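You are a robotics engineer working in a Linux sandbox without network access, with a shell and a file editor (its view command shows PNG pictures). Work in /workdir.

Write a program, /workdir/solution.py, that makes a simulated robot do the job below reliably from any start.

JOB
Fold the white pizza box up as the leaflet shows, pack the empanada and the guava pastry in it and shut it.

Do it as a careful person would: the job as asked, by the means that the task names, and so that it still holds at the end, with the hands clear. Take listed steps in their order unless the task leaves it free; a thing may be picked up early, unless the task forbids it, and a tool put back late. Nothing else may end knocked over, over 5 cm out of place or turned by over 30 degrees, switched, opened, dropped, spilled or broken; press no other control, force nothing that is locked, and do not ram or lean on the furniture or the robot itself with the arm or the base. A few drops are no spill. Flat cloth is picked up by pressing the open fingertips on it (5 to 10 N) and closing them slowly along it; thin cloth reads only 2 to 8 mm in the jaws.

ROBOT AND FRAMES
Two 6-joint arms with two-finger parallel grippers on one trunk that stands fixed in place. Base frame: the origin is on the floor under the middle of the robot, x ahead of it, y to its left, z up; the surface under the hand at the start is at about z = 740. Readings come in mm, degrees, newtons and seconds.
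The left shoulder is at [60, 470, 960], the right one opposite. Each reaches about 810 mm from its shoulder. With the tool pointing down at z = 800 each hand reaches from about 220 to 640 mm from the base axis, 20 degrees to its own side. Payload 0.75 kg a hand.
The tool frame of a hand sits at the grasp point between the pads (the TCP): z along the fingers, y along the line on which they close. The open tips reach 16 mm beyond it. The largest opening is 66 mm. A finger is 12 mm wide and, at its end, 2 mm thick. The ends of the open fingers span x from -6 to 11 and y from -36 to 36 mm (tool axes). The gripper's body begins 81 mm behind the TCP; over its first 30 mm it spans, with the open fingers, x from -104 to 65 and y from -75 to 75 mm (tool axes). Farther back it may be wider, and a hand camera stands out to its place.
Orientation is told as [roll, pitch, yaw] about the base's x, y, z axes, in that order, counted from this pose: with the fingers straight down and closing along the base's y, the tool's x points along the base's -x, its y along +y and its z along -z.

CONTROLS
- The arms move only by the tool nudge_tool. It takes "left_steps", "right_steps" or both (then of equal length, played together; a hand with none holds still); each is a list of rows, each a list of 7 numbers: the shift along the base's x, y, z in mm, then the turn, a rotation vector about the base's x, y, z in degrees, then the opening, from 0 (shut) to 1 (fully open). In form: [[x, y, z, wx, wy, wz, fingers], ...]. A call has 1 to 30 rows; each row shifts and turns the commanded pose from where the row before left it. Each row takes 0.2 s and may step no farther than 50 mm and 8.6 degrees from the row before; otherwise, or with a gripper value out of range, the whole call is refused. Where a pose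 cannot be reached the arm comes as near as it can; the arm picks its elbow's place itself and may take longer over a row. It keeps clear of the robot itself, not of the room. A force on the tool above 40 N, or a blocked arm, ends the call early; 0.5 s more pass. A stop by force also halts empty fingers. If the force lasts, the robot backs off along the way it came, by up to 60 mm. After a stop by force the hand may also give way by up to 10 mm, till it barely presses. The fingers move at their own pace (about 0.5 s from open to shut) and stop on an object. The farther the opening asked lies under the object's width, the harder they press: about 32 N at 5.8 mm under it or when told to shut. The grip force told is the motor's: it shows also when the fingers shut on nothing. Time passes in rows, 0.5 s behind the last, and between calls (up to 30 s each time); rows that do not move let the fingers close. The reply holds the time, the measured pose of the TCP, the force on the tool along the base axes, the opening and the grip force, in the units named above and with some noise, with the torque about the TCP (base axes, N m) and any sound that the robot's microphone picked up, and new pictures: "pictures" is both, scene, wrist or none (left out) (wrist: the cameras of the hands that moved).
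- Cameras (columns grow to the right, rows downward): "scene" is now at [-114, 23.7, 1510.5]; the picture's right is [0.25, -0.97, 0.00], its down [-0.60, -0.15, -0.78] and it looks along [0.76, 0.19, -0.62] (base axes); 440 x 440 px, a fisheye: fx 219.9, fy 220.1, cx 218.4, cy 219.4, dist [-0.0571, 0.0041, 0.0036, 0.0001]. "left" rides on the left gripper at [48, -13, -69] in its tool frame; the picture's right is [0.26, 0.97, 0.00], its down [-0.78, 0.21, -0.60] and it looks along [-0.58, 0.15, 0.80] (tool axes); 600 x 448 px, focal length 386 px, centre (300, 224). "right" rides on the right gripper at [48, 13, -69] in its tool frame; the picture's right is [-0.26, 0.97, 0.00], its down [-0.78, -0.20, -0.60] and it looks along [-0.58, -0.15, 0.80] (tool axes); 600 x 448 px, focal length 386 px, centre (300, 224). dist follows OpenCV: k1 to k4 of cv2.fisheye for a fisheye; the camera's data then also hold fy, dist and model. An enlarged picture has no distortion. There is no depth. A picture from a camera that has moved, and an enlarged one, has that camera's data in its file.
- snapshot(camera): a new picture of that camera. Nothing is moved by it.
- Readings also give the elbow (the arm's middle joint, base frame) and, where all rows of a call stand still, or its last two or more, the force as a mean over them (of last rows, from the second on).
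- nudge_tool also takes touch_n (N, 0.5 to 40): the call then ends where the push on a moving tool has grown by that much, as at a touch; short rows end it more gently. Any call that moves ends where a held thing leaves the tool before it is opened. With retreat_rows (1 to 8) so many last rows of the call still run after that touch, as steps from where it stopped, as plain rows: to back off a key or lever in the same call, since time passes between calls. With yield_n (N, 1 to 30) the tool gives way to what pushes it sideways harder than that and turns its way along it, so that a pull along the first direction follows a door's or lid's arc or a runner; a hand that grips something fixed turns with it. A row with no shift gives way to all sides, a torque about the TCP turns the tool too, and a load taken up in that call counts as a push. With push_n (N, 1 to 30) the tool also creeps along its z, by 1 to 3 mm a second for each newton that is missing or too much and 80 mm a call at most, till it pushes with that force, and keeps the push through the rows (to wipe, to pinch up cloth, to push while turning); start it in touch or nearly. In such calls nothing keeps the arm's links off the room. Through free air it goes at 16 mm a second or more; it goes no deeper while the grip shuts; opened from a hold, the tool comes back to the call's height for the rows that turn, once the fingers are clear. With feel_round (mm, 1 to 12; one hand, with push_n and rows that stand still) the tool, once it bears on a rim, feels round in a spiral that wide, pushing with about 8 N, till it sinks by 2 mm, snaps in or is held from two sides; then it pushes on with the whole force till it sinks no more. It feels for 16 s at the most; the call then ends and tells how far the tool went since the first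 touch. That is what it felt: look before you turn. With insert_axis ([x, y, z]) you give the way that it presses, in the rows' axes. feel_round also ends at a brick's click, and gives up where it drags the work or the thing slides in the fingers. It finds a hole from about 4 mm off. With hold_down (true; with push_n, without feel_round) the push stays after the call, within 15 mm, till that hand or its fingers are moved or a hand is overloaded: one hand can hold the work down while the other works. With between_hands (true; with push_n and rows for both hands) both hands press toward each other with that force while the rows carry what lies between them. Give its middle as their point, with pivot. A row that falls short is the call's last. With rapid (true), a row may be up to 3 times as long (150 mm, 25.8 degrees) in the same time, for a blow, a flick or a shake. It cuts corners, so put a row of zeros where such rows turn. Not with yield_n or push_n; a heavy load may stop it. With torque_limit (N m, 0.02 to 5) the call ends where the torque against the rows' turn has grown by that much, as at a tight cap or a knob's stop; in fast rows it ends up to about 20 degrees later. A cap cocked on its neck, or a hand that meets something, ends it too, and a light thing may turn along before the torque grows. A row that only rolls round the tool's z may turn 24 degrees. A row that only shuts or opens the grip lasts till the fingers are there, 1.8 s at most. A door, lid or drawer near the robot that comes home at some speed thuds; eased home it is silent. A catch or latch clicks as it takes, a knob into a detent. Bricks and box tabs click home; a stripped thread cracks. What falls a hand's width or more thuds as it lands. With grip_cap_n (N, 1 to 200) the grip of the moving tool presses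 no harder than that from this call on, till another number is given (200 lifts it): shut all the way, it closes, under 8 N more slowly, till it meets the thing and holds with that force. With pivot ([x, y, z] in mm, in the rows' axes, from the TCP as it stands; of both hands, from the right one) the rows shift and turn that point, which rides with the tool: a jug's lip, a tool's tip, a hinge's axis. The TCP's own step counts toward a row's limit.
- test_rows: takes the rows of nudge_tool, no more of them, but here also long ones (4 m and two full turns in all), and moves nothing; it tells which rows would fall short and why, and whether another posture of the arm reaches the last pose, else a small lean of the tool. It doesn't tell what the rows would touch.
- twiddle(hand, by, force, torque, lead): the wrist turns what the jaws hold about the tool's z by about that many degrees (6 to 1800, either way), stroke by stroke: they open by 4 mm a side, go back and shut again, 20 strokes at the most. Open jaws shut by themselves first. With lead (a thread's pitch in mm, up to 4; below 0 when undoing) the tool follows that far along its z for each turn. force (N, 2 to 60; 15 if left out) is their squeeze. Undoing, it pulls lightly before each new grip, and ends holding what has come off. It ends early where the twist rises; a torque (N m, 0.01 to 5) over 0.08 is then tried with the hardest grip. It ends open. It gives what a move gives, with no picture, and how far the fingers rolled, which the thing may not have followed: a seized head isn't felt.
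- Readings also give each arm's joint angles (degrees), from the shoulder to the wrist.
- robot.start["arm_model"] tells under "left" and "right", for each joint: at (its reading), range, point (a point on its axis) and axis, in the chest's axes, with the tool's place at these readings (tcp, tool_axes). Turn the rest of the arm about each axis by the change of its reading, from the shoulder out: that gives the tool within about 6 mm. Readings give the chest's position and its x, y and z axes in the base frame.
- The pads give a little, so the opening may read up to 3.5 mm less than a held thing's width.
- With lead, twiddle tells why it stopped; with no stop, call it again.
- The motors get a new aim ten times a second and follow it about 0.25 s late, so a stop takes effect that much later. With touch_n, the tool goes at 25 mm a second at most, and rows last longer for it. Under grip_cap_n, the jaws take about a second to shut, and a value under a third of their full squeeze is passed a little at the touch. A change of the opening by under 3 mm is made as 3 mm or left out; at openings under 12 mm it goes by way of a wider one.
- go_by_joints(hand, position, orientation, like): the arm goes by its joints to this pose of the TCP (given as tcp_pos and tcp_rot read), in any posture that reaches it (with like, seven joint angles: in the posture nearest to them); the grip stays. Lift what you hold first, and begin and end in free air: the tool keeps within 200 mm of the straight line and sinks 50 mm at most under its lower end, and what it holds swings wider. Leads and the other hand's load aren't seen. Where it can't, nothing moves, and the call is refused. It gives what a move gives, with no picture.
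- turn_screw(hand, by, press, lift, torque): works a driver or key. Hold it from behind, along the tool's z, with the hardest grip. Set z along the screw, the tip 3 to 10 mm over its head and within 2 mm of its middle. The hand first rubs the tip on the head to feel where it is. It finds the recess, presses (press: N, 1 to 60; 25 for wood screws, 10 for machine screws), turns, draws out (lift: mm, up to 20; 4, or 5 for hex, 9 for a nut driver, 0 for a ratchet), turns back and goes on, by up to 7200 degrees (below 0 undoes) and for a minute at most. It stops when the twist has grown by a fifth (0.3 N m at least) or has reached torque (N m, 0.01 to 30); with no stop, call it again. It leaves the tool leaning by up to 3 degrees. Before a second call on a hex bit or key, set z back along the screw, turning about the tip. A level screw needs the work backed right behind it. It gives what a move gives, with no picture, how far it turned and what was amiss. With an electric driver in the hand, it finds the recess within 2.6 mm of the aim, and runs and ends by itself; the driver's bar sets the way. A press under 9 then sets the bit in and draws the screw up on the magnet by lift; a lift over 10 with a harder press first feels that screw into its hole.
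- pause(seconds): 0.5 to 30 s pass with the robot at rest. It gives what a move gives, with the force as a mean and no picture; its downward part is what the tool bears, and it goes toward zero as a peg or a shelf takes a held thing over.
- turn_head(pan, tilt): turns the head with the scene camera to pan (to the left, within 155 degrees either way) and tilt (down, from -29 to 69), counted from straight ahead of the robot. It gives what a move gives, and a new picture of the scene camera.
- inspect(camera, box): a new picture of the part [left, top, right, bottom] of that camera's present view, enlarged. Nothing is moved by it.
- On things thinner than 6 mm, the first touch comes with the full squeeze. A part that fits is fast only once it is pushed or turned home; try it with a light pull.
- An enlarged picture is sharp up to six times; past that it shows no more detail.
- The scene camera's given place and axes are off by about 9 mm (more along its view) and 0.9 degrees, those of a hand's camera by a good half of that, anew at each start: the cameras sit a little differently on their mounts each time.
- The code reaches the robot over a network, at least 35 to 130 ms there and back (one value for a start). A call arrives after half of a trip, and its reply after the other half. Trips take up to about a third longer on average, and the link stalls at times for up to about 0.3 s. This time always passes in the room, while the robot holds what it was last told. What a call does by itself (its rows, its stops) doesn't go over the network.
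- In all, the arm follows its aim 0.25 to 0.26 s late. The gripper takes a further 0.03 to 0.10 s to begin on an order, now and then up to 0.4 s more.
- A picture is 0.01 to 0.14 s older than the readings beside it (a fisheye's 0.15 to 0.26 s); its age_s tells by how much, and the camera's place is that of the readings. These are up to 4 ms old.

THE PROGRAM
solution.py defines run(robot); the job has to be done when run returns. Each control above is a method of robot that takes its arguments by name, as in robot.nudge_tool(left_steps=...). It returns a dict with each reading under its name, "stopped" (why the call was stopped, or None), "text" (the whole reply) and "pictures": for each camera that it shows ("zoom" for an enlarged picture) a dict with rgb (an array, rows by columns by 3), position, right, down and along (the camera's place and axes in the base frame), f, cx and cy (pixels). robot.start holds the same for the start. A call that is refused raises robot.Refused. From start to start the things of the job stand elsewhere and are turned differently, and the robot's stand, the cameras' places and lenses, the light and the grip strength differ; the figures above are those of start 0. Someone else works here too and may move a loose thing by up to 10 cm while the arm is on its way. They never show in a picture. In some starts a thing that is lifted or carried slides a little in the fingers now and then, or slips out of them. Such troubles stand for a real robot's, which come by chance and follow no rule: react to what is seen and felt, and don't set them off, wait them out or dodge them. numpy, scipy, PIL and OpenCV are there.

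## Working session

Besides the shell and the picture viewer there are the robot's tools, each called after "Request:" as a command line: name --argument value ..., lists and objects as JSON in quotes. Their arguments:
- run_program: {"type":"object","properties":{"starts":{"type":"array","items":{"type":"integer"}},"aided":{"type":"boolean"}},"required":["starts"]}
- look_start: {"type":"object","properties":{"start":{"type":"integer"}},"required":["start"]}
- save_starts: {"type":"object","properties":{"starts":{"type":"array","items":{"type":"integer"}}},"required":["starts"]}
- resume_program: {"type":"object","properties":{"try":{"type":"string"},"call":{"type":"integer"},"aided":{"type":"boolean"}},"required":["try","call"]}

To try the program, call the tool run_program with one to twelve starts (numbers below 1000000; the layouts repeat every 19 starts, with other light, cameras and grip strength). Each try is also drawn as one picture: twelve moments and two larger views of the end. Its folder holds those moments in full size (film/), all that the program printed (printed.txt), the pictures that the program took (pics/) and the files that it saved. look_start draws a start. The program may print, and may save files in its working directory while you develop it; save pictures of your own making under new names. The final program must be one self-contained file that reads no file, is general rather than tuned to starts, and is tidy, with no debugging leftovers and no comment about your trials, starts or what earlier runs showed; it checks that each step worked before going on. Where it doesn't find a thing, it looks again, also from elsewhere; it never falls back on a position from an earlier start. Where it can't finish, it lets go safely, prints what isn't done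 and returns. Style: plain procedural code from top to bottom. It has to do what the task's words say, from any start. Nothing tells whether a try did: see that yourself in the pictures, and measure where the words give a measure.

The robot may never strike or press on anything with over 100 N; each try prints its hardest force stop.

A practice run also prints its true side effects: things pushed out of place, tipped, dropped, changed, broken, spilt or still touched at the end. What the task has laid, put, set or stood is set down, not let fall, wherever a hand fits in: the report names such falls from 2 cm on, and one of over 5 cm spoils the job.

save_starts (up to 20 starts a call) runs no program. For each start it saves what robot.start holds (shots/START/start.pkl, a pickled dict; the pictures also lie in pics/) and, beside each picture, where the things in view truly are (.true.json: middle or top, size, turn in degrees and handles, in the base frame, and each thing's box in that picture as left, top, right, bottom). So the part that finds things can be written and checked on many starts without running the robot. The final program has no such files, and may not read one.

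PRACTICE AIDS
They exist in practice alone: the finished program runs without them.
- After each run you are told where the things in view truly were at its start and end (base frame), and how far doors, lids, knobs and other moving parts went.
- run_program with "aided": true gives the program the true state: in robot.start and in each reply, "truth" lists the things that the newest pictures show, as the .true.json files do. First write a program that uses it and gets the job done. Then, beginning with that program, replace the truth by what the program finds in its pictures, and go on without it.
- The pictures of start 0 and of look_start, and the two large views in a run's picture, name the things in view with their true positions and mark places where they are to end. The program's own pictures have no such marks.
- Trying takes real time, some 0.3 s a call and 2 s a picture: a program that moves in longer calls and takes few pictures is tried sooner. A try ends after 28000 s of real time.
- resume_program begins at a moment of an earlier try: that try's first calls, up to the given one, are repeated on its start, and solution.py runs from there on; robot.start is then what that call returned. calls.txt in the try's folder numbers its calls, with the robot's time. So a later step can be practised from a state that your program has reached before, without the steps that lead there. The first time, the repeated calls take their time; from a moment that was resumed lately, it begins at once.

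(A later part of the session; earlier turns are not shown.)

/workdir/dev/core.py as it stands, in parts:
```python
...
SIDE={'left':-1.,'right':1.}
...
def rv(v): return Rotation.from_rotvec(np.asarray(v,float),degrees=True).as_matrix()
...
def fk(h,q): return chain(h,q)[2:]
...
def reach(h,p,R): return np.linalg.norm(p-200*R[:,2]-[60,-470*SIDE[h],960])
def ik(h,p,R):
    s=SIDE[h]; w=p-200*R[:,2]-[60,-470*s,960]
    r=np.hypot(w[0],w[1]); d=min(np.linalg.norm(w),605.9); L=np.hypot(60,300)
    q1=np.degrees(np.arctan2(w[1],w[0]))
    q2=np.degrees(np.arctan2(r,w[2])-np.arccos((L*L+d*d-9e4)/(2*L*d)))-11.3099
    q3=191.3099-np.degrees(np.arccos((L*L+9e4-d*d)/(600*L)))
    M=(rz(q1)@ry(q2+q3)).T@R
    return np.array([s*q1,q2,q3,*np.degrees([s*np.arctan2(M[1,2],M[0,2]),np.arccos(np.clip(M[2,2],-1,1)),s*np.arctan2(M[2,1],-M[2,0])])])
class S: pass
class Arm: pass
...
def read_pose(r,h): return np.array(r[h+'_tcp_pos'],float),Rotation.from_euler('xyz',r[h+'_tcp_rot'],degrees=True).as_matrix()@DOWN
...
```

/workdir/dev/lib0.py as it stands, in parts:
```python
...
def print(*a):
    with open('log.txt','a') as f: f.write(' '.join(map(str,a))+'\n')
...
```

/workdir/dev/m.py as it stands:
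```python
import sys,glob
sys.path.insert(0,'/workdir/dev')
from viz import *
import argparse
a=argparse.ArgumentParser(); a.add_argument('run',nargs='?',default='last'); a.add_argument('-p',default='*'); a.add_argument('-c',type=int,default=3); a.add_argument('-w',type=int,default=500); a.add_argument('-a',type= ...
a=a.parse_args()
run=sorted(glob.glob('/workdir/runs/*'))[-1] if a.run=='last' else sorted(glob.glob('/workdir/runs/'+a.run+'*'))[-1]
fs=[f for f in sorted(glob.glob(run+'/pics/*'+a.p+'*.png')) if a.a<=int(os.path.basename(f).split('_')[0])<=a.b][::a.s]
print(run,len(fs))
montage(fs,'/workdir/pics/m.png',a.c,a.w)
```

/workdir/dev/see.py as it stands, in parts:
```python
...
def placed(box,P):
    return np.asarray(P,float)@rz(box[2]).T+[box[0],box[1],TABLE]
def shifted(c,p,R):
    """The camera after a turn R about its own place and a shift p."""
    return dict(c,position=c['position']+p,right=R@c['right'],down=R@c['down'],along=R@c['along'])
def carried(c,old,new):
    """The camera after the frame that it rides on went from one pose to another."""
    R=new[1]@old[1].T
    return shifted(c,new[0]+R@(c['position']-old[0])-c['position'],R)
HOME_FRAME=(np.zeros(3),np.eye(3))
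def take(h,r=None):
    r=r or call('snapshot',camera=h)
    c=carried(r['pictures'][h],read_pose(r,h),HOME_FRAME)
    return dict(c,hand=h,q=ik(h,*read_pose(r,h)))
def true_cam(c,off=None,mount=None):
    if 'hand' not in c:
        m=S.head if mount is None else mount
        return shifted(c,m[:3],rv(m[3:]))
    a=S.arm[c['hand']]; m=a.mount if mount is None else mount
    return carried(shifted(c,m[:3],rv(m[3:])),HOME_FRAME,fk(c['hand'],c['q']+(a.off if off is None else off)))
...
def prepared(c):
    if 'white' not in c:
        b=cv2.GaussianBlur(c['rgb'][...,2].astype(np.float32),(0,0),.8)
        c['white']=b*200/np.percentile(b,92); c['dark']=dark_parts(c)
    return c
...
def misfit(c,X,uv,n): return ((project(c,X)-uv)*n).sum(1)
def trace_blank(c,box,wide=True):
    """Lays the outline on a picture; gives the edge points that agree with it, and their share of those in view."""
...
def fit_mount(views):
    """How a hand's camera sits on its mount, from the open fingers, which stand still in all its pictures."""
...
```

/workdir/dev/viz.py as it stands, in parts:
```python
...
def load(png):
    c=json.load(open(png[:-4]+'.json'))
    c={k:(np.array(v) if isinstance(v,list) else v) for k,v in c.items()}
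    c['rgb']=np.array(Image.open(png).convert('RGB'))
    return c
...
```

View /workdir/start0/pics/000_scene.png

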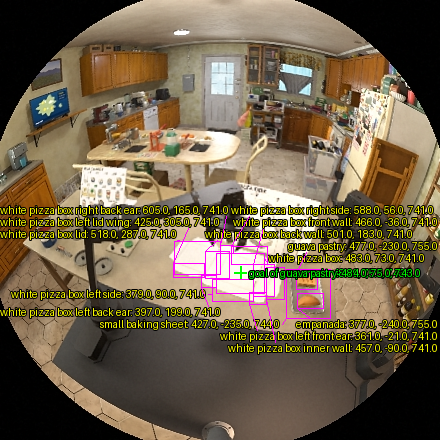

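```bash
cd /workdir; ls pics runs/00*/; ls runs/002_start0/pics | head -50; cat runs/009_start0/log.txt | cut -c1-200
```

```text
pics:
all_scene.png
m.png

runs/002_start0/:
calls.txt
film
film.png
pics
printed.txt
solution.py

runs/003_start9/:
calls.txt
film
film.png
pics
printed.txt
solution.py

runs/004_start8/:
calls.txt
film
film.png
log.txt
pics
printed.txt
solution.py

runs/005_start8/:
calls.txt
film
film.png
log.txt
pics
printed.txt
solution.py

runs/006_start12/:
calls.txt
data.pkl
film
film.png
log.txt
pics
printed.txt
solution.py

runs/007_start12/:
calls.txt
film
film.png
log.txt
pics
printed.txt
solution.py
state_a.pkl

runs/008_start0/:
calls.txt
film
film.png
log.txt
pics
printed.txt
solution.py

runs/009_start0/:
calls.txt
film
film.png
log.txt
pics
printed.txt
solution.py
state_a.pkl
state_b.pkl
000_left.json
000_left.png
000_right.json
000_right.png
000_scene.json
000_scene.png
002_scene.json
002_scene.png
003_zoom.json
003_zoom.png
004_zoom.json
004_zoom.png
005_zoom.json
005_zoom.png
006_zoom.json
006_zoom.png
007_zoom.json
007_zoom.png
008_zoom.json
008_zoom.png
1 jump l at [-78.6 339.  255.1] err [ 1.4 -1.  -4.9] F [ 8.7 -2.6  3.6] w 66.0 reach 343 
2 jump r at [ -79.2 -519.1  254.7] err [ 0.8  0.9 -5.3] F [8.  1.9 3.1] w 66.0 reach 343 
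     > 4 box ([483.0, 73.0, 741.0], -9.0, 0) RS? RBE? LFE? RFE? FW? WT? IW?
blank [488.  72.  -9.] 255.78768920898438 1.0
     > 5 box ([483.0, 73.0, 741.0], -9.0, 0) RS? RBE? RW?
     > 6 box ([483.0, 73.0, 741.0], -9.0, 0) LS? RS? RBE?
     > 7 box ([483.0, 73.0, 741.0], -9.0, 0) RS? RBE?
left mount [ 4.1  1.5 -5.3  0.   0.4 -0.1] 1.0
right mount [ 2.9  1.3 -4.3  0.1  0.1  0.3] 1.0
left 1.0 347
right 0.9974358974358974 389
left 0.2949438202247191 105
right 0.9840255591054313 308
left 0.9727272727272728 214
right 0.9508928571428571 213
left [ 1.8  0.4 -0.2 -6.5  1.   2.3] [ 3.6  0.9 -5.5 -0.3  0.8 -0.1]
right [ 2.2  2.6 -3.8 -3.8  2.8  3.6] [ 3.1  1.6 -4.2  0.4 -0.2  0.3]
rms 1.788425123546945 [478.5  80.6 -10.2] [-10.2   8.7  -2.1  -0.   -0.2  -0. ]
8 pre l at [-139.7   60.    88.7] err [ 0.3 -0.  -1.3] F [ 8.4 -6.2 -2.7] w 66.0 reach 400 
8 pre r at [22.2  2.7 46.3] err [2.2 2.7 6.3] F [-10.8 -12.8   2.8] w 66.0 reach 575 
9 hold r at [23.9  6.   6.9] err [3.9 6.  2.9] F [3.8 3.5 9.6] w 66.0 reach 576 
SAVED a call 9
10 pre l at [-132.8   29.    15.9] err [ 2.2 -1.   0.9] F [-6.6  6.4  3.2] w 66.0 reach 415 
11 dn l at [-133.7   30.4    0.3] err [1.3 0.4 0.3] F [-5.1  3.   8.9] w 66.0 reach 415 
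     > 11 box ([485.0, 75.0, 741.0], -9.0, 0) FLAP? RW?
12 arc l at [-105.8   30.    33.2] err [ 5.9 -0.  -2.8] F [-2.6  1.1 -6.5] w 66.0 reach 438 
     > 12 box ([486.0, 75.0, 741.0], -9.0, 0) LS=1 FLAP? RW?
     > 13 box ([486.0, 75.0, 741.0], -9.0, 0) LS=1 FLAP? RW?
14 up l at [-134.6   31.3   47.4] err [ 0.4  1.3 -2.6] F [ 8.8 -7.2 -4.5] w 66.0 reach 417 
15 pre l at [-134.6   30.2   14.9] err [ 0.4  0.2 -0.1] F [ 2.2 -1.8  3.1] w 66.0 reach 357 
16 dn l at [-133.5   28.9    1.3] err [ 1.5 -1.1  1.3] F [-6.5  5.7  6. ] w 66.0 reach 359 
     > 16 box ([486.0, 75.0, 741.0], -9.0, 0) LS=1 FLAP? RW?
17 arc l at [-105.3   29.2   34.3] err [ 6.4 -0.8 -1.7] F [-1.4  1.  -5.4] w 66.0 reach 375 
     > 17 box ([486.0, 75.0, 741.0], -9.0, 0) FLAP? RW?
     > 18 box ([486.0, 75.0, 741.0], -9.0, 0) FLAP? RW?
19 up l at [-133.6   31.    48.9] err [ 1.4  1.  -1.1] F [ 7.1 -6.2 -6.6] w 66.0 reach 356 
SAVED b call 19
```

```bash
cd /workdir; python3 dev/m.py 002 -p zoom -c 3 -w 600; cat dev/viz.py; ls runs/009_start0/pics; cat runs/009_start0/calls.txt | cut -c1-200
```

```text
/workdir/runs/002_start0 6
import json,pickle,glob,os
import numpy as np, cv2
from PIL import Image, ImageDraw
def load(png):
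    c=json.load(open(png[:-4]+'.json'))
    c={k:(np.array(v) if isinstance(v,list) else v) for k,v in c.items()}
    c['rgb']=np.array(Image.open(png).convert('RGB'))
    return c
def project(c,P):
    d=np.asarray(P,float)-c['position']
    x,y,z=d@c['right'],d@c['down'],d@c['along']
    if c.get('model')=='fisheye':
        r=np.hypot(x,y)+1e-9; th=np.arctan2(r,z); k=c['dist']
        td=th*(1+k[0]*th**2+k[1]*th**4+k[2]*th**6+k[3]*th**8)
        return np.stack([c['cx']+c['f']*td*x/r,c['cy']+c['fy']*td*y/r],-1)
    z=np.maximum(z,1e-3)
    return np.stack([c['cx']+c['f']*x/z,c['cy']+c['f']*y/z],-1)
def top(c,x0,x1,y0,y1,s,z=742):
    xs=np.arange(x1,x0,-s); ys=np.arange(y1,y0,-s)
    X,Y=np.meshgrid(xs,ys,indexing='ij')
    uv=project(c,np.stack([X,Y,np.full_like(X,z,dtype=float)],-1)).astype(np.float32)
    return cv2.remap(c['rgb'],uv[...,0],uv[...,1],cv2.INTER_CUBIC)
def montage(fs,out,cols=3,w=640,labels=None):
    ims=[Image.open(f).convert('RGB') if isinstance(f,str) else Image.fromarray(f) for f in fs]
    ims=[im.resize((w,int(im.height*w/im.width)),Image.LANCZOS) for im in ims]
    h=max(i.height for i in ims)
    W=Image.new('RGB',(w*cols,h*((len(ims)+cols-1)//cols)))
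    d=ImageDraw.Draw(W)
    for i,im in enumerate(ims):
        W.paste(im,((i%cols)*w,(i//cols)*h))
        t=labels[i] if labels else (os.path.basename(fs[i]) if isinstance(fs[i],str) else str(i))
        d.rectangle([(i%cols)*w,(i//cols)*h,(i%cols)*w+7*len(t)+4,(i//cols)*h+12],fill=(0,0,0))
        d.text(((i%cols)*w+2,(i//cols)*h),t,fill=(255,255,0))
    W.save(out)
000_left.json
000_left.png
000_right.json
000_right.png
000_scene.json
000_scene.png
003_scene.json
003_scene.png
004_zoom.json
004_zoom.png
005_left.json
005_left.png
005_right.json
005_right.png
006_left.json
006_left.png
006_right.json
006_right.png
007_left.json
007_left.png
007_right.json
007_right.png
013_left.json
013_left.png
014_left.json
014_left.png
015_zoom.json
015_zoom.png
019_left.json
019_left.png
020_left.json
020_left.png
021_zoom.json
021_zoom.png
1 2.1 s go_by_joints
2 4.0 s go_by_joints
3 5.3 s turn_head
4 5.4 s inspect
5 8.4 s nudge_tool
6 10.1 s nudge_tool
7 13.0 s nudge_tool
8 16.9 s nudge_tool
9 18.6 s nudge_tool
10 20.0 s nudge_tool
11 21.4 s nudge_tool
12 23.1 s nudge_tool
13 23.2 s inspect
14 24.3 s nudge_tool
15 25.9 s nudge_tool
16 27.4 s nudge_tool
17 29.0 s nudge_tool
18 29.1 s inspect
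19 30.2 s nudge_tool
```

View /workdir/pics/m.png

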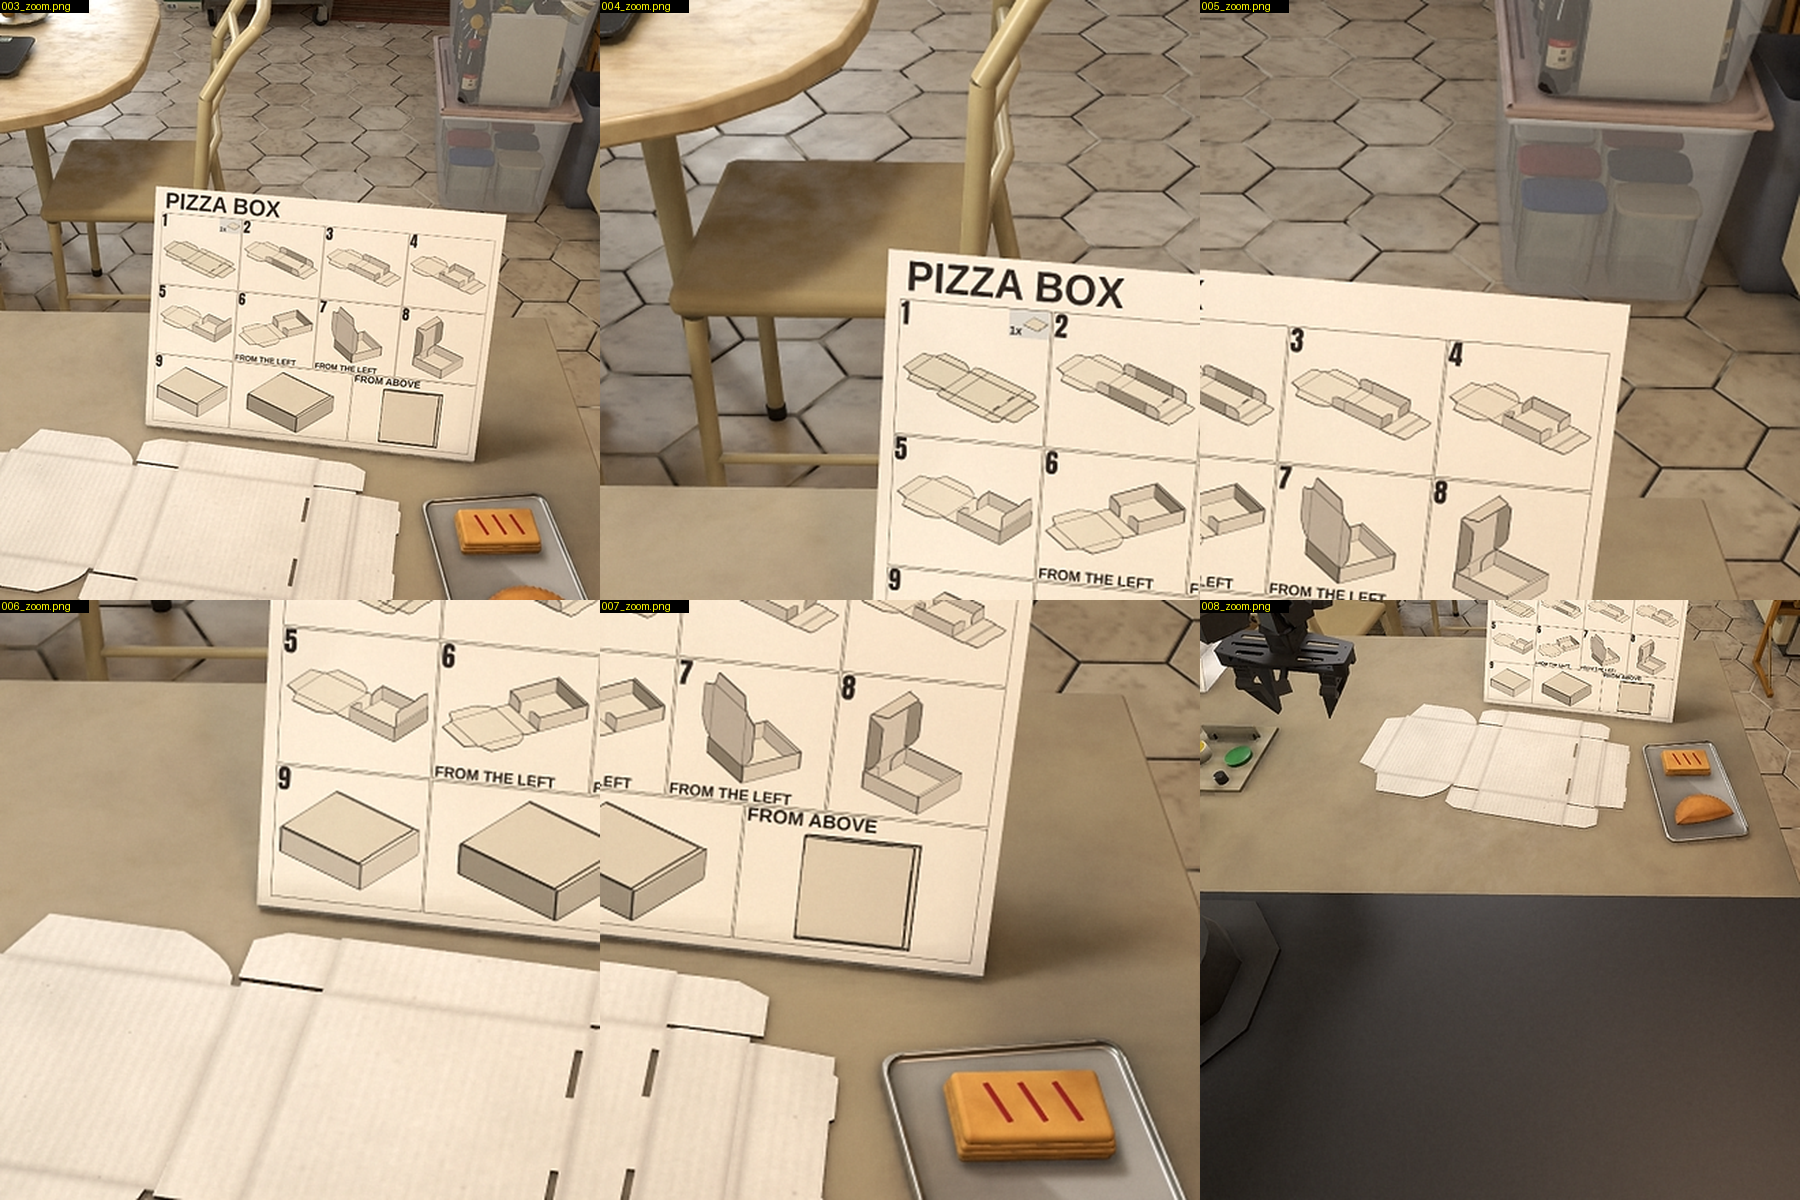

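```bash
cd /workdir; cat runs/009_start0/pics/006_left.json | head -c 900; echo; for i in 005 006 007; do for h in left right; do python3 -c "
import json;c=json.load(open('runs/009_start0/pics/${i}_$h.json'));print('$i $h',c.get('age_s'),c['f'],c['cx'],c['cy'])"; done; done; python3 dev/m.py 009 -a 5 -b 7 -c 2 -w 600; cat dev/a7.py
```

```text
{"position": [475.2, 376.1, 928.0], "right": [0.9845, 0.0095, 0.175], "down": [-0.1116, -0.736, 0.6677], "along": [0.1352, -0.6769, -0.7236], "f": 385.9, "cx": 300.0, "cy": 224.0, "age_s": 0.028}
005 left 0.05 385.9 300.0 224.0
005 right 0.028 385.9 300.0 224.0
006 left 0.028 385.9 300.0 224.0
006 right 0.039 385.9 300.0 224.0
007 left 0.043 385.9 300.0 224.0
007 right 0.054 385.9 300.0 224.0
/workdir/runs/009_start0 6
import sys,time; sys.path.insert(0,'/workdir/dev')
exec(open('/workdir/dev/core.py').read()); exec(open('/workdir/dev/see.py').read())
np.set_printoptions(precision=2)
D,P,T=pickle.load(open('runs/006_start12/data.pkl','rb'))
V={h:[] for h in SIDE}
for d in D:
    for h,c in (d['pics'] or {}).items():
        V[h].append(prepared(take(h,{'pictures':{h:c},h+'_tcp_pos':d[h]['p'],h+'_tcp_rot':d[h]['rot']})))
def reset():
    S.arm={h:Arm() for h in SIDE}; S.head=np.zeros(6)
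    for h,a in S.arm.items(): a.off=np.zeros(6); a.mount,g=fit_mount(V[h][:4]); a.by_fingers=a.mount
reset(); print([a.mount for a in S.arm.values()])
t=time.time(); sc=prepared(P[3]); box0,score=match_blank(sc,(380,90),200,np.arange(-60,61,3)); print(box0,score,time.time()-t)
sc['edges'],sh=trace_blank(sc,box0); print(sh,time.time()-t)
good={h:[] for h in SIDE}
for h in SIDE:
    out=[]
    for v in V[h]:
        v['edges'],sh=trace_blank(true_cam(v),box0); out.append(round(sh,2).item())
        if sh>.8: good[h].append(v)
    print(out)
print(time.time()-t)
S.box=box0; print(adjust([sc]+good['left']+good['right']),S.box,S.head,[(a.off,a.mount) for a in S.arm.values()],time.time()-t)
ref={h:[(fk(h,v['q']+S.arm[h].off)) for v in good[h]] for h in SIDE}; refbox=S.box
rng=np.random.default_rng(0)
for k in (2,3,3,4,4,6):
    reset(); S.box=box0
    r=adjust([sc]+[good[h][i] for h in SIDE for i in rng.choice(len(good[h]),k,replace=False)])
    for h in SIDE:
        e=[]
        for v,(p,R) in zip(good[h],ref[h]):
            p2,R2=fk(h,v['q']+S.arm[h].off)
            e.append((p2+16*R2[:,2]-placed(S.box,[0,0,0]))@rz(S.box[2])-(p+16*R[:,2]-placed(refbox,[0,0,0]))@rz(refbox[2]))
        print(k,h,round(r,2),np.sqrt(np.mean(np.square(e),0)),S.box)
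```

View /workdir/pics/m.png

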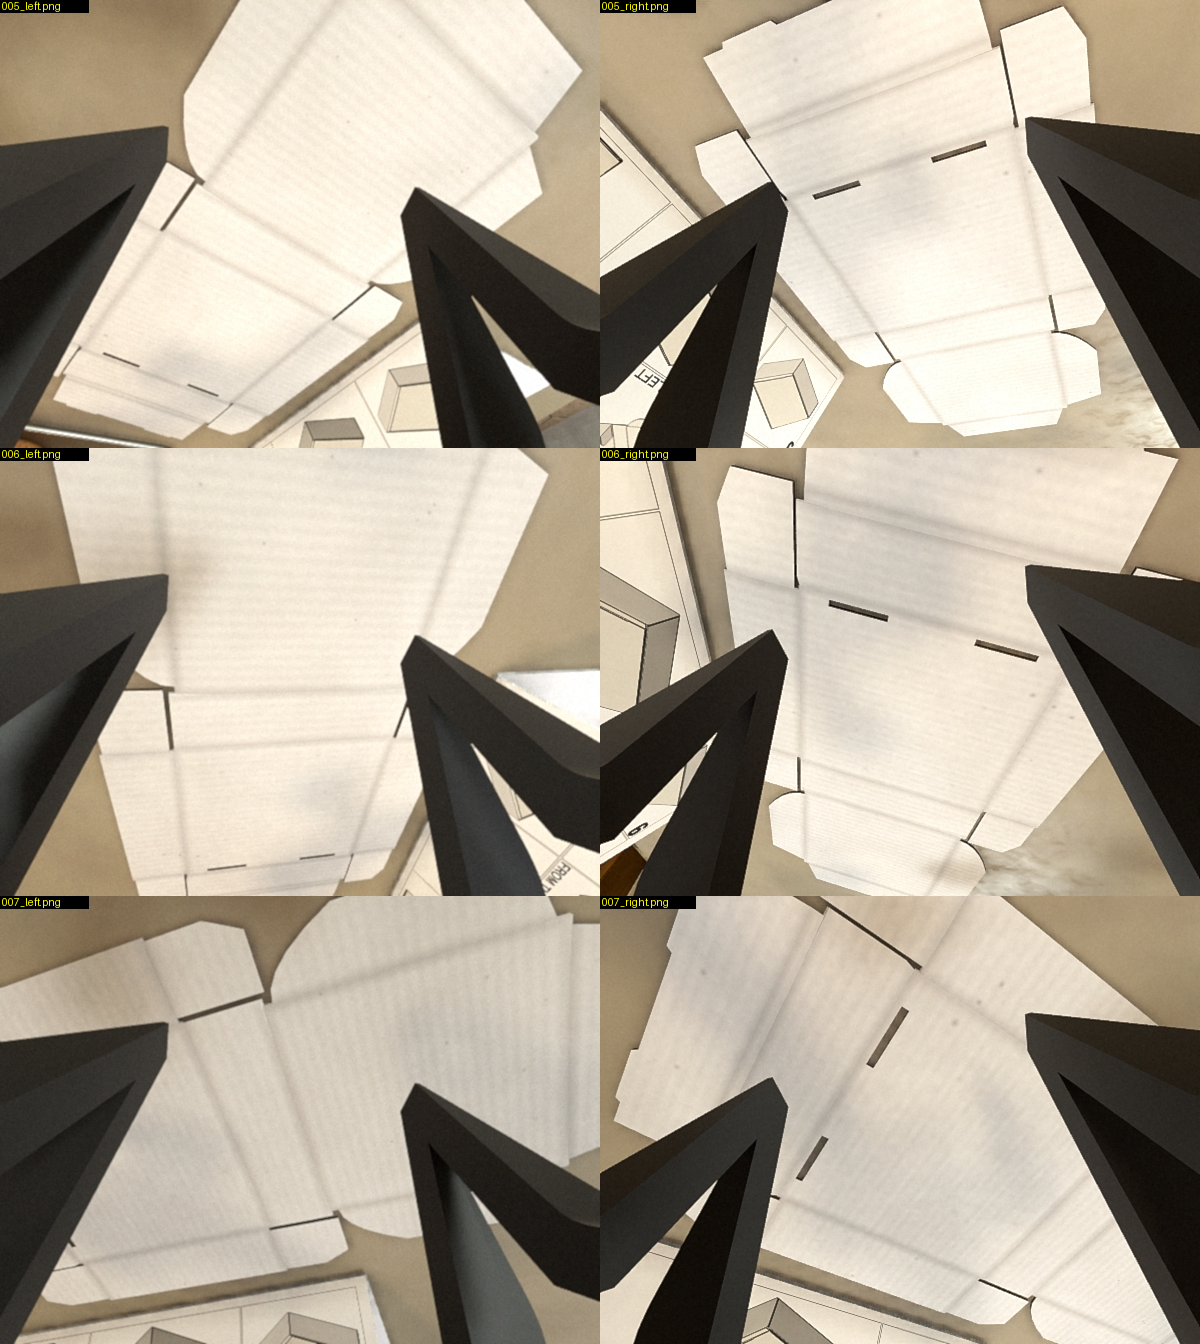

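```bash
cd /workdir; cat > dev/a8.py <<'E'
import sys,time,json; sys.path.insert(0,'/workdir/dev')
import viz
exec(open('/workdir/dev/core.py').read()); exec(open('/workdir/dev/see.py').read())
np.set_printoptions(precision=2)
st=pickle.load(open('shots/0/start.pkl','rb'))
nom={h:carried(st['pictures'][h],read_pose(st,h),HOME_FRAME) for h in SIDE}
def axes(c): return np.c_[c['right'],c['down'],c['along']]
def wrist(f,h):
    c=viz.load(f); R=Rotation.from_matrix(axes(c)@axes(nom[h]).T).as_matrix(); p=c['position']-R@nom[h]['position']
    return prepared(dict(carried(c,(p,R),HOME_FRAME),hand=h,q=ik(h,p,R)))
if __name__=='__main__':
  S.arm={h:Arm() for h in SIDE}; box=np.array([483,73,-9.])
  for h,a in S.arm.items():
    V=[wrist(f'runs/009_start0/pics/00{i}_{h}.png',h) for i in (5,6,7)]
    a.off=np.zeros(6); a.mount,g=fit_mount(V)
    for v in V:
        c=true_cam(v); (P,uv,n),sh=trace_blank(c,box); X=placed(box,P)
        s=least_squares(lambda y:misfit(shifted(c,y[:3],rv(y[3:])),X,uv,n),np.zeros(6))
        s2=least_squares(lambda y:misfit(shifted(dict(c,f=c['f']*(1+y[6])),y[:3],rv(y[3:6])),X,uv,n),np.zeros(7))
        o=least_squares(lambda y:misfit(true_cam(v,off=y),X,uv,n),np.zeros(6))
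        print(h,'q',v['q'],'share %.2f'%sh,'shift',s.x,'rms %.2f'%np.std(s.fun),'f %.3f %.2f'%(s2.x[6],np.std(s2.fun)),'off',o.x)
E
python3 dev/a8.py
```

```text
left q [ 19.25  15.35 101.02   5.45  62.09 -58.23] share 1.00 shift [-0.41 -9.37  2.15  6.38 -0.95 -1.23] rms 0.39 f -0.000 0.39 off [ 3.32  1.09 -1.16 -7.15  1.3   5.29]
left q [ 18.24  19.93 102.43   3.52  46.21 -88.81] share 0.29 shift [-16.88  16.66 -22.77  -3.61  -3.     0.97] rms 0.51 f 0.013 0.51 off [ -2.37  -2.04   8.49   5.59 -10.03  -5.71]
left q [ 26.73  26.17  87.2   10.49  73.6  -17.05] share 0.97 shift [ 0.3  -7.58 -1.03  6.77 -1.26 -1.17] rms 0.33 f 0.010 0.33 off [ 2.62  1.63 -2.36 -6.64  2.29  4.37]
right q [ 46.11  37.46  64.21   3.85  74.68 -29.67] share 1.00 shift [-1.28  4.95 -0.45 -3.86 -2.28  0.63] rms 0.33 f -0.005 0.32 off [ 1.58  1.38 -2.08 -4.5   1.91  1.88]
right q [ 45.47  39.59  68.52  -3.65  60.28 -57.96] share 0.98 shift [-0.77  6.22  1.65 -3.38 -2.03  0.88] rms 0.36 f -0.009 0.31 off [ 1.48  1.31 -2.06 -4.28  1.95  1.75]
right q [ 48.88  65.26  16.56  12.08 101.08  10.87] share 0.95 shift [ -6.04   3.06 -11.32  -4.99  -1.75  -0.79] rms 0.29 f 0.005 0.29 off [ 1.51  3.65 -5.25 -4.44  3.84  2.27]
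```

```bash
cd /workdir; cat > dev/a9.py <<'E'
exec(open('/workdir/dev/a8.py').read().split("if __name__")[0])
def per_view(v,box):
    c=true_cam(v); (P,uv,n),sh=trace_blank(c,box); X=placed(box,P)
    s=least_squares(lambda y:misfit(shifted(c,y[:3],rv(y[3:])),X,uv,n),np.zeros(6))
    p,R=fk(v['hand'],v['q']); dp=c['position']+s.x[:3]+rv(s.x[3:])@(p-c['position'])-p
    return sh,dp,s.x[3:],R,p,np.std(s.fun),len(P)
S.arm={h:Arm() for h in SIDE}; box=np.array([483,73,-9.])
for h,a in S.arm.items():
    V=[wrist(f'runs/009_start0/pics/00{i}_{h}.png',h) for i in (5,6,7)]
    a.off=np.zeros(6); a.mount,g=fit_mount(V)
    for v in V:
        sh,dp,w,R,p,rms,n=per_view(v,box); print(h,v['q'],'%.2f'%sh,'dp',dp,'w',w,'tool',dp@R,w@R)
D,P,T=pickle.load(open('runs/006_start12/data.pkl','rb'))
V={h:[] for h in SIDE}
for d in D:
    for h,c in (d['pics'] or {}).items():
        V[h].append(prepared(take(h,{'pictures':{h:c},h+'_tcp_pos':d[h]['p'],h+'_tcp_rot':d[h]['rot']})))
box=np.array([401,3,-3.]); out=[]
np.set_printoptions(precision=1)
for h,a in S.arm.items():
    a.off=np.zeros(6); a.mount,g=fit_mount(V[h][:4])
    for v in V[h][::2]:
        sh,dp,w,R,p,rms,n=per_view(v,box)
        if sh>.85 and n>150: print(h,v['q'].round(),'reach %.0f'%reach(h,p,R),'dp',dp,'w',w,'tool',w@R)
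E
python3 dev/a9.py
```

```text
left [ 19.25  15.35 101.02   5.45  62.09 -58.23] 1.00 dp [-0.28 -1.78 -3.06] w [ 6.38 -0.95 -1.23] tool [-1.38 -0.66  3.2 ] [-2.46  5.95  1.3 ]
left [ 18.24  19.93 102.43   3.52  46.21 -88.81] 0.29 dp [-12.37  12.73 -18.17] w [-3.61 -3.    0.97] tool [ 10.05 -18.44  14.29] [-3.88 -2.5  -1.27]
left [ 26.73  26.17  87.2   10.49  73.6  -17.05] 0.97 dp [ 1.48  1.23 -3.71] w [ 6.77 -1.26 -1.17] tool [-0.58  2.59  3.23] [-6.03  3.53  0.05]
right [ 46.11  37.46  64.21   3.85  74.68 -29.67] 1.00 dp [ 0.96  0.55 -2.64] w [-3.86 -2.28  0.63] tool [-0.55 -0.86  2.68] [ 3.14  3.15 -0.83]
right [ 45.47  39.59  68.52  -3.65  60.28 -57.96] 0.98 dp [ 0.75  2.46 -1.21] w [-3.38 -2.03  0.88] tool [-2.11 -1.07  1.58] [ 1.02  3.52 -1.69]
right [ 48.88  65.26  16.56  12.08 101.08  10.87] 0.95 dp [ -3.3   -4.26 -12.49] w [-4.99 -1.75 -0.79] tool [ 4.2  -3.59 12.43] [4.84 1.64 1.55]
left [34. 27. 86. 29. 73.  9.] reach 482 dp [-2.8 -2.5 -4.1] w [ 0.8 -1.7  1.3] tool [-1.  -1.8 -0.8]
left [ 46.  11. 114.  -8.  40. -54.] reach 377 dp [-3.  -6.5  1. ] w [-0.7 -1.5  0.4] tool [-1.7 -0.1 -0.4]
left [ 24.  -1. 134.  -7.  29. -65.] reach 291 dp [-3.1 -7.1  1.8] w [-0.3 -1.8  0.3] tool [-1.8 -0.  -0.2]
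left [51. 26. 75. 13. 79. 26.] reach 516 dp [-1.7 -4.2 -2.9] w [ 0.  -1.7  1.1] tool [-0.6 -1.8 -0.9]
left [ 53.  22.  98. -12.  56. -24.] reach 441 dp [-2.7 -6.6 -0.1] w [-0.7 -1.6  0.4] tool [-1.5 -0.8 -0.6]
left [ 47.  18. 118.  42.  28.   4.] reach 363 dp [-1.8 -1.9 -1.1] w [ 0.5 -1.4  0.9] tool [-0.7 -1.5 -0.1]
left [ 25.  11. 121.  17.  54. -34.] reach 349 dp [-2.1 -5.  -2.4] w [ 0.7 -1.8  1. ] tool [-1.8 -1.  -0.8]
left [ 27.  -4. 125.  16.  65.  -8.] reach 330 dp [-2.3 -5.6 -4.6] w [ 0.9 -2.2  1.1] tool [-1.7 -1.8 -0.8]
left [ 31.  18. 117.  54.  54.  -7.] reach 368 dp [-2.9 -0.2 -3.9] w [ 1.5 -1.   0.9] tool [-1.3 -1.4 -0.5]
left [ 54.  19. 101.  -7.  59.  -3.] reach 428 dp [-2.3 -5.9 -0.3] w [-0.5 -1.6  0.6] tool [-1.1 -1.2 -0.7]
left [ 54.   2. 128. -11.  39.   7.] reach 319 dp [-2.2 -8.2 -1. ] w [-0.9 -1.6  0.2] tool [-0.9 -1.6 -0.3]
left [ 59.   2. 116.  -5.  53.   3.] reach 369 dp [-2.2 -6.6 -0.2] w [-0.7 -1.6  0.6] tool [-1.1 -1.3 -0.6]
left [ 23.  38.  69.  16.  89. -85.] reach 531 dp [-2.7 -3.1 -2.9] w [ 0.8 -1.8  1.2] tool [-1.8  0.9 -1.1]
left [ 54.   7. 121.   1.  42.  -5.] reach 348 dp [-2.3 -6.   0.8] w [-0.5 -1.5  0.6] tool [-1.1 -1.2 -0.5]
left [ 29.   7. 115.  32.  65.  13.] reach 374 dp [-2.9 -2.2 -5.1] w [ 0.8 -1.7  0.9] tool [-0.7 -2.  -0.3]
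left [ 60.  16. 104. -12.  59. -19.] reach 418 dp [-2.3 -6.6 -0.8] w [-0.9 -1.5  0.5] tool [-1.4 -0.9 -0.7]
left [ 36.   3. 111.  16.  67.  -7.] reach 389 dp [-3.  -4.6 -4.8] w [ 0.4 -2.3  0.9] tool [-1.7 -1.8 -0.5]
left [ 39.  12. 102.  10.  76. -20.] reach 424 dp [-1.3 -4.1 -2.3] w [ 0.3 -1.9  0.9] tool [-1.6 -1.  -1. ]
left [45. 29. 80. 13. 77.  5.] reach 500 dp [-1.5 -2.3 -2.3] w [ 0.2 -1.7  0.8] tool [-1.1 -1.4 -0.7]
left [ 25.   2. 147.  78.  33. -44.] reach 230 dp [-4.  -0.1 -5. ] w [ 1.5 -0.6  0.6] tool [-1.6 -0.8  0. ]
left [ 25.  -6. 126.  -0.  58. -63.] reach 328 dp [-2.  -5.8 -0.3] w [ 0.2 -2.   0.7] tool [-2.   0.1 -0.7]
left [ 16.  26. 111.  48.  62. -63.] reach 392 dp [-3.4 -0.1 -4. ] w [ 1.6 -0.9  0.9] tool [-2.   0.1 -0.6]
left [ 13.  12. 124.  45.  55. -37.] reach 336 dp [-3.9 -2.3 -4. ] w [ 1.5 -1.   1.1] tool [-1.8 -0.9 -0.5]
left [ 31.  23.  91.  14.  73. -44.] reach 464 dp [-1.8 -2.8 -2.1] w [ 0.5 -1.7  1.1] tool [-1.8 -0.4 -0.9]
left [  1.   5. 122.  19.  64. -94.] reach 343 dp [-3.1 -2.9 -1.8] w [ 1.3 -1.4  0.9] tool [-1.7  1.  -0.7]
left [ 56.   8. 112. -19.  54. -22.] reach 388 dp [-2.7 -6.9 -0.1] w [-1.  -1.5  0.2] tool [-1.5 -0.9 -0.5]
left [ 51.  21. 103.   9.  56.  17.] reach 424 dp [-1.8 -4.4 -1. ] w [-0.1 -1.7  0.6] tool [-0.7 -1.6 -0.4]
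right [ 23.  -8. 142.  37.  41. -76.] reach 252 dp [2.5 2.4 0.1] w [-0.4 -1.3  1.9] tool [ 0.5  0.2 -2.3]
right [ 37.  -0. 132.  59.  46. -17.] reach 300 dp [ 1.3  1.9 -1.3] w [-0.1 -1.7  1.5] tool [ 0.5 -0.2 -2.2]
right [57. 43. 55. 16. 78. 39.] reach 562 dp [-2.   2.2 -2.1] w [ 0.5 -1.1  1.8] tool [ 0.  -0.7 -2.1]
right [ 39.   4. 130.  28.  33. -34.] reach 307 dp [ 2.1  4.  -0.2] w [-0.2 -1.2  1.9] tool [ 0.4 -0.2 -2.2]
right [42. 34. 63. 21. 90. -1.] reach 546 dp [-0.2  2.8 -2.1] w [ 0.6 -1.   1.7] tool [ 0.4 -0.5 -1.9]
right [ 56.  15. 107.   5.  54.   7.] reach 405 dp [ 1.4  4.5 -0.3] w [ 0.3 -0.6  2.1] tool [ 0.2 -0.4 -2.1]
right [ 38.  17.  99.  10.  52. -72.] reach 438 dp [ 0.7  4.4 -0.6] w [-0.1 -1.   2. ] tool [ 0.5  0.1 -2.2]
right [ 40.  15. 110.  -5.  43. -55.] reach 394 dp [ 1.3  5.3 -0.1] w [-0.1 -0.7  2.2] tool [ 0.6 -0.3 -2.2]
right [ 62.  16. 102.  -5.  58.   7.] reach 428 dp [ 0.5  3.9 -1.1] w [ 0.2 -0.6  2.2] tool [ 0.2 -0.6 -2.2]
right [ 39.  29. 104.  66.  41. -17.] reach 418 dp [-0.3  1.9 -1.7] w [-0.3 -1.8  1.4] tool [ 0.5 -0.2 -2.2]
right [ 44.  16. 115.   5.  44. -41.] reach 372 dp [ 1.2  4.7 -0.4] w [ 0.2 -0.7  2.1] tool [ 0.5 -0.3 -2.1]
right [ 33.  19. 106.  29.  51. -72.] reach 410 dp [ 0.5  3.5 -1. ] w [ 0.  -1.3  1.9] tool [ 0.5  0.2 -2.3]
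right [54. 35. 73. 18. 72. -3.] reach 521 dp [-1.   2.8 -1.5] w [ 0.4 -1.   1.9] tool [ 0.5 -0.4 -2.1]
right [ 36.  30. 107.  64.  44. -54.] reach 406 dp [-0.5  2.2 -1.2] w [-0.1 -1.6  1.5] tool [ 0.5  0.1 -2.1]
right [ 48.  15. 109.   9.  51.   1.] reach 400 dp [ 1.2  3.8 -0.5] w [ 0.3 -0.8  2. ] tool [ 0.2 -0.5 -2.1]
right [ 57.  15. 116. -26.  33. -30.] reach 370 dp [-0.6  5.7  0.2] w [-0.2 -0.5  2.2] tool [ 0.4 -0.6 -2.2]
right [ 57.  15. 111.  15.  42. -16.] reach 390 dp [ 0.2  3.8 -0.1] w [ 0.2 -1.1  2.1] tool [ 0.4 -0.4 -2.3]
right [ 40.  25.  87.  16.  79. -19.] reach 479 dp [ 0.7  3.6 -2.1] w [ 0.4 -0.8  1.9] tool [ 0.6 -0.2 -2. ]
right [ 51.  12. 103.  12.  61.  10.] reach 423 dp [ 1.2  3.5 -0.9] w [ 0.3 -0.9  2. ] tool [ 0.2 -0.5 -2.1]
right [ 41.  16. 117.  53.  34. -12.] reach 368 dp [ 0.6  2.3 -1.3] w [-0.2 -1.7  1.8] tool [ 0.3 -0.2 -2.5]
right [ 45.  28.  94.  13.  55. -26.] reach 453 dp [ 0.3  4.2 -0.8] w [ 0.2 -0.9  2.1] tool [ 0.5 -0.3 -2.2]
right [ 40.  14. 107.  36.  50.  18.] reach 406 dp [ 1.1  1.8 -1.9] w [ 0.3 -1.5  1.8] tool [-0.  -0.4 -2.4]
right [39. 24. 84. 26. 76. 16.] reach 488 dp [-0.   2.4 -2.3] w [ 0.5 -1.3  1.8] tool [ 0.2 -0.6 -2.2]
right [ 48.   6. 112.   9.  56.  19.] reach 388 dp [ 1.8  3.7 -0.6] w [ 0.3 -0.8  2.1] tool [-0.1 -0.5 -2.2]
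right [ 45.  26.  89.  17.  68. -25.] reach 471 dp [-0.2  3.4 -1.5] w [ 0.4 -1.1  1.9] tool [ 0.7 -0.3 -2.1]
right [ 50.  48.  54.   8.  82. -24.] reach 565 dp [-0.6  3.3 -0.8] w [ 0.3 -0.7  2. ] tool [ 0.5 -0.2 -2. ]
right [ 34.   6. 133.  47.  30. -59.] reach 297 dp [ 2.2  3.7 -0.2] w [-0.4 -1.4  2. ] tool [ 0.4  0.1 -2.4]
```

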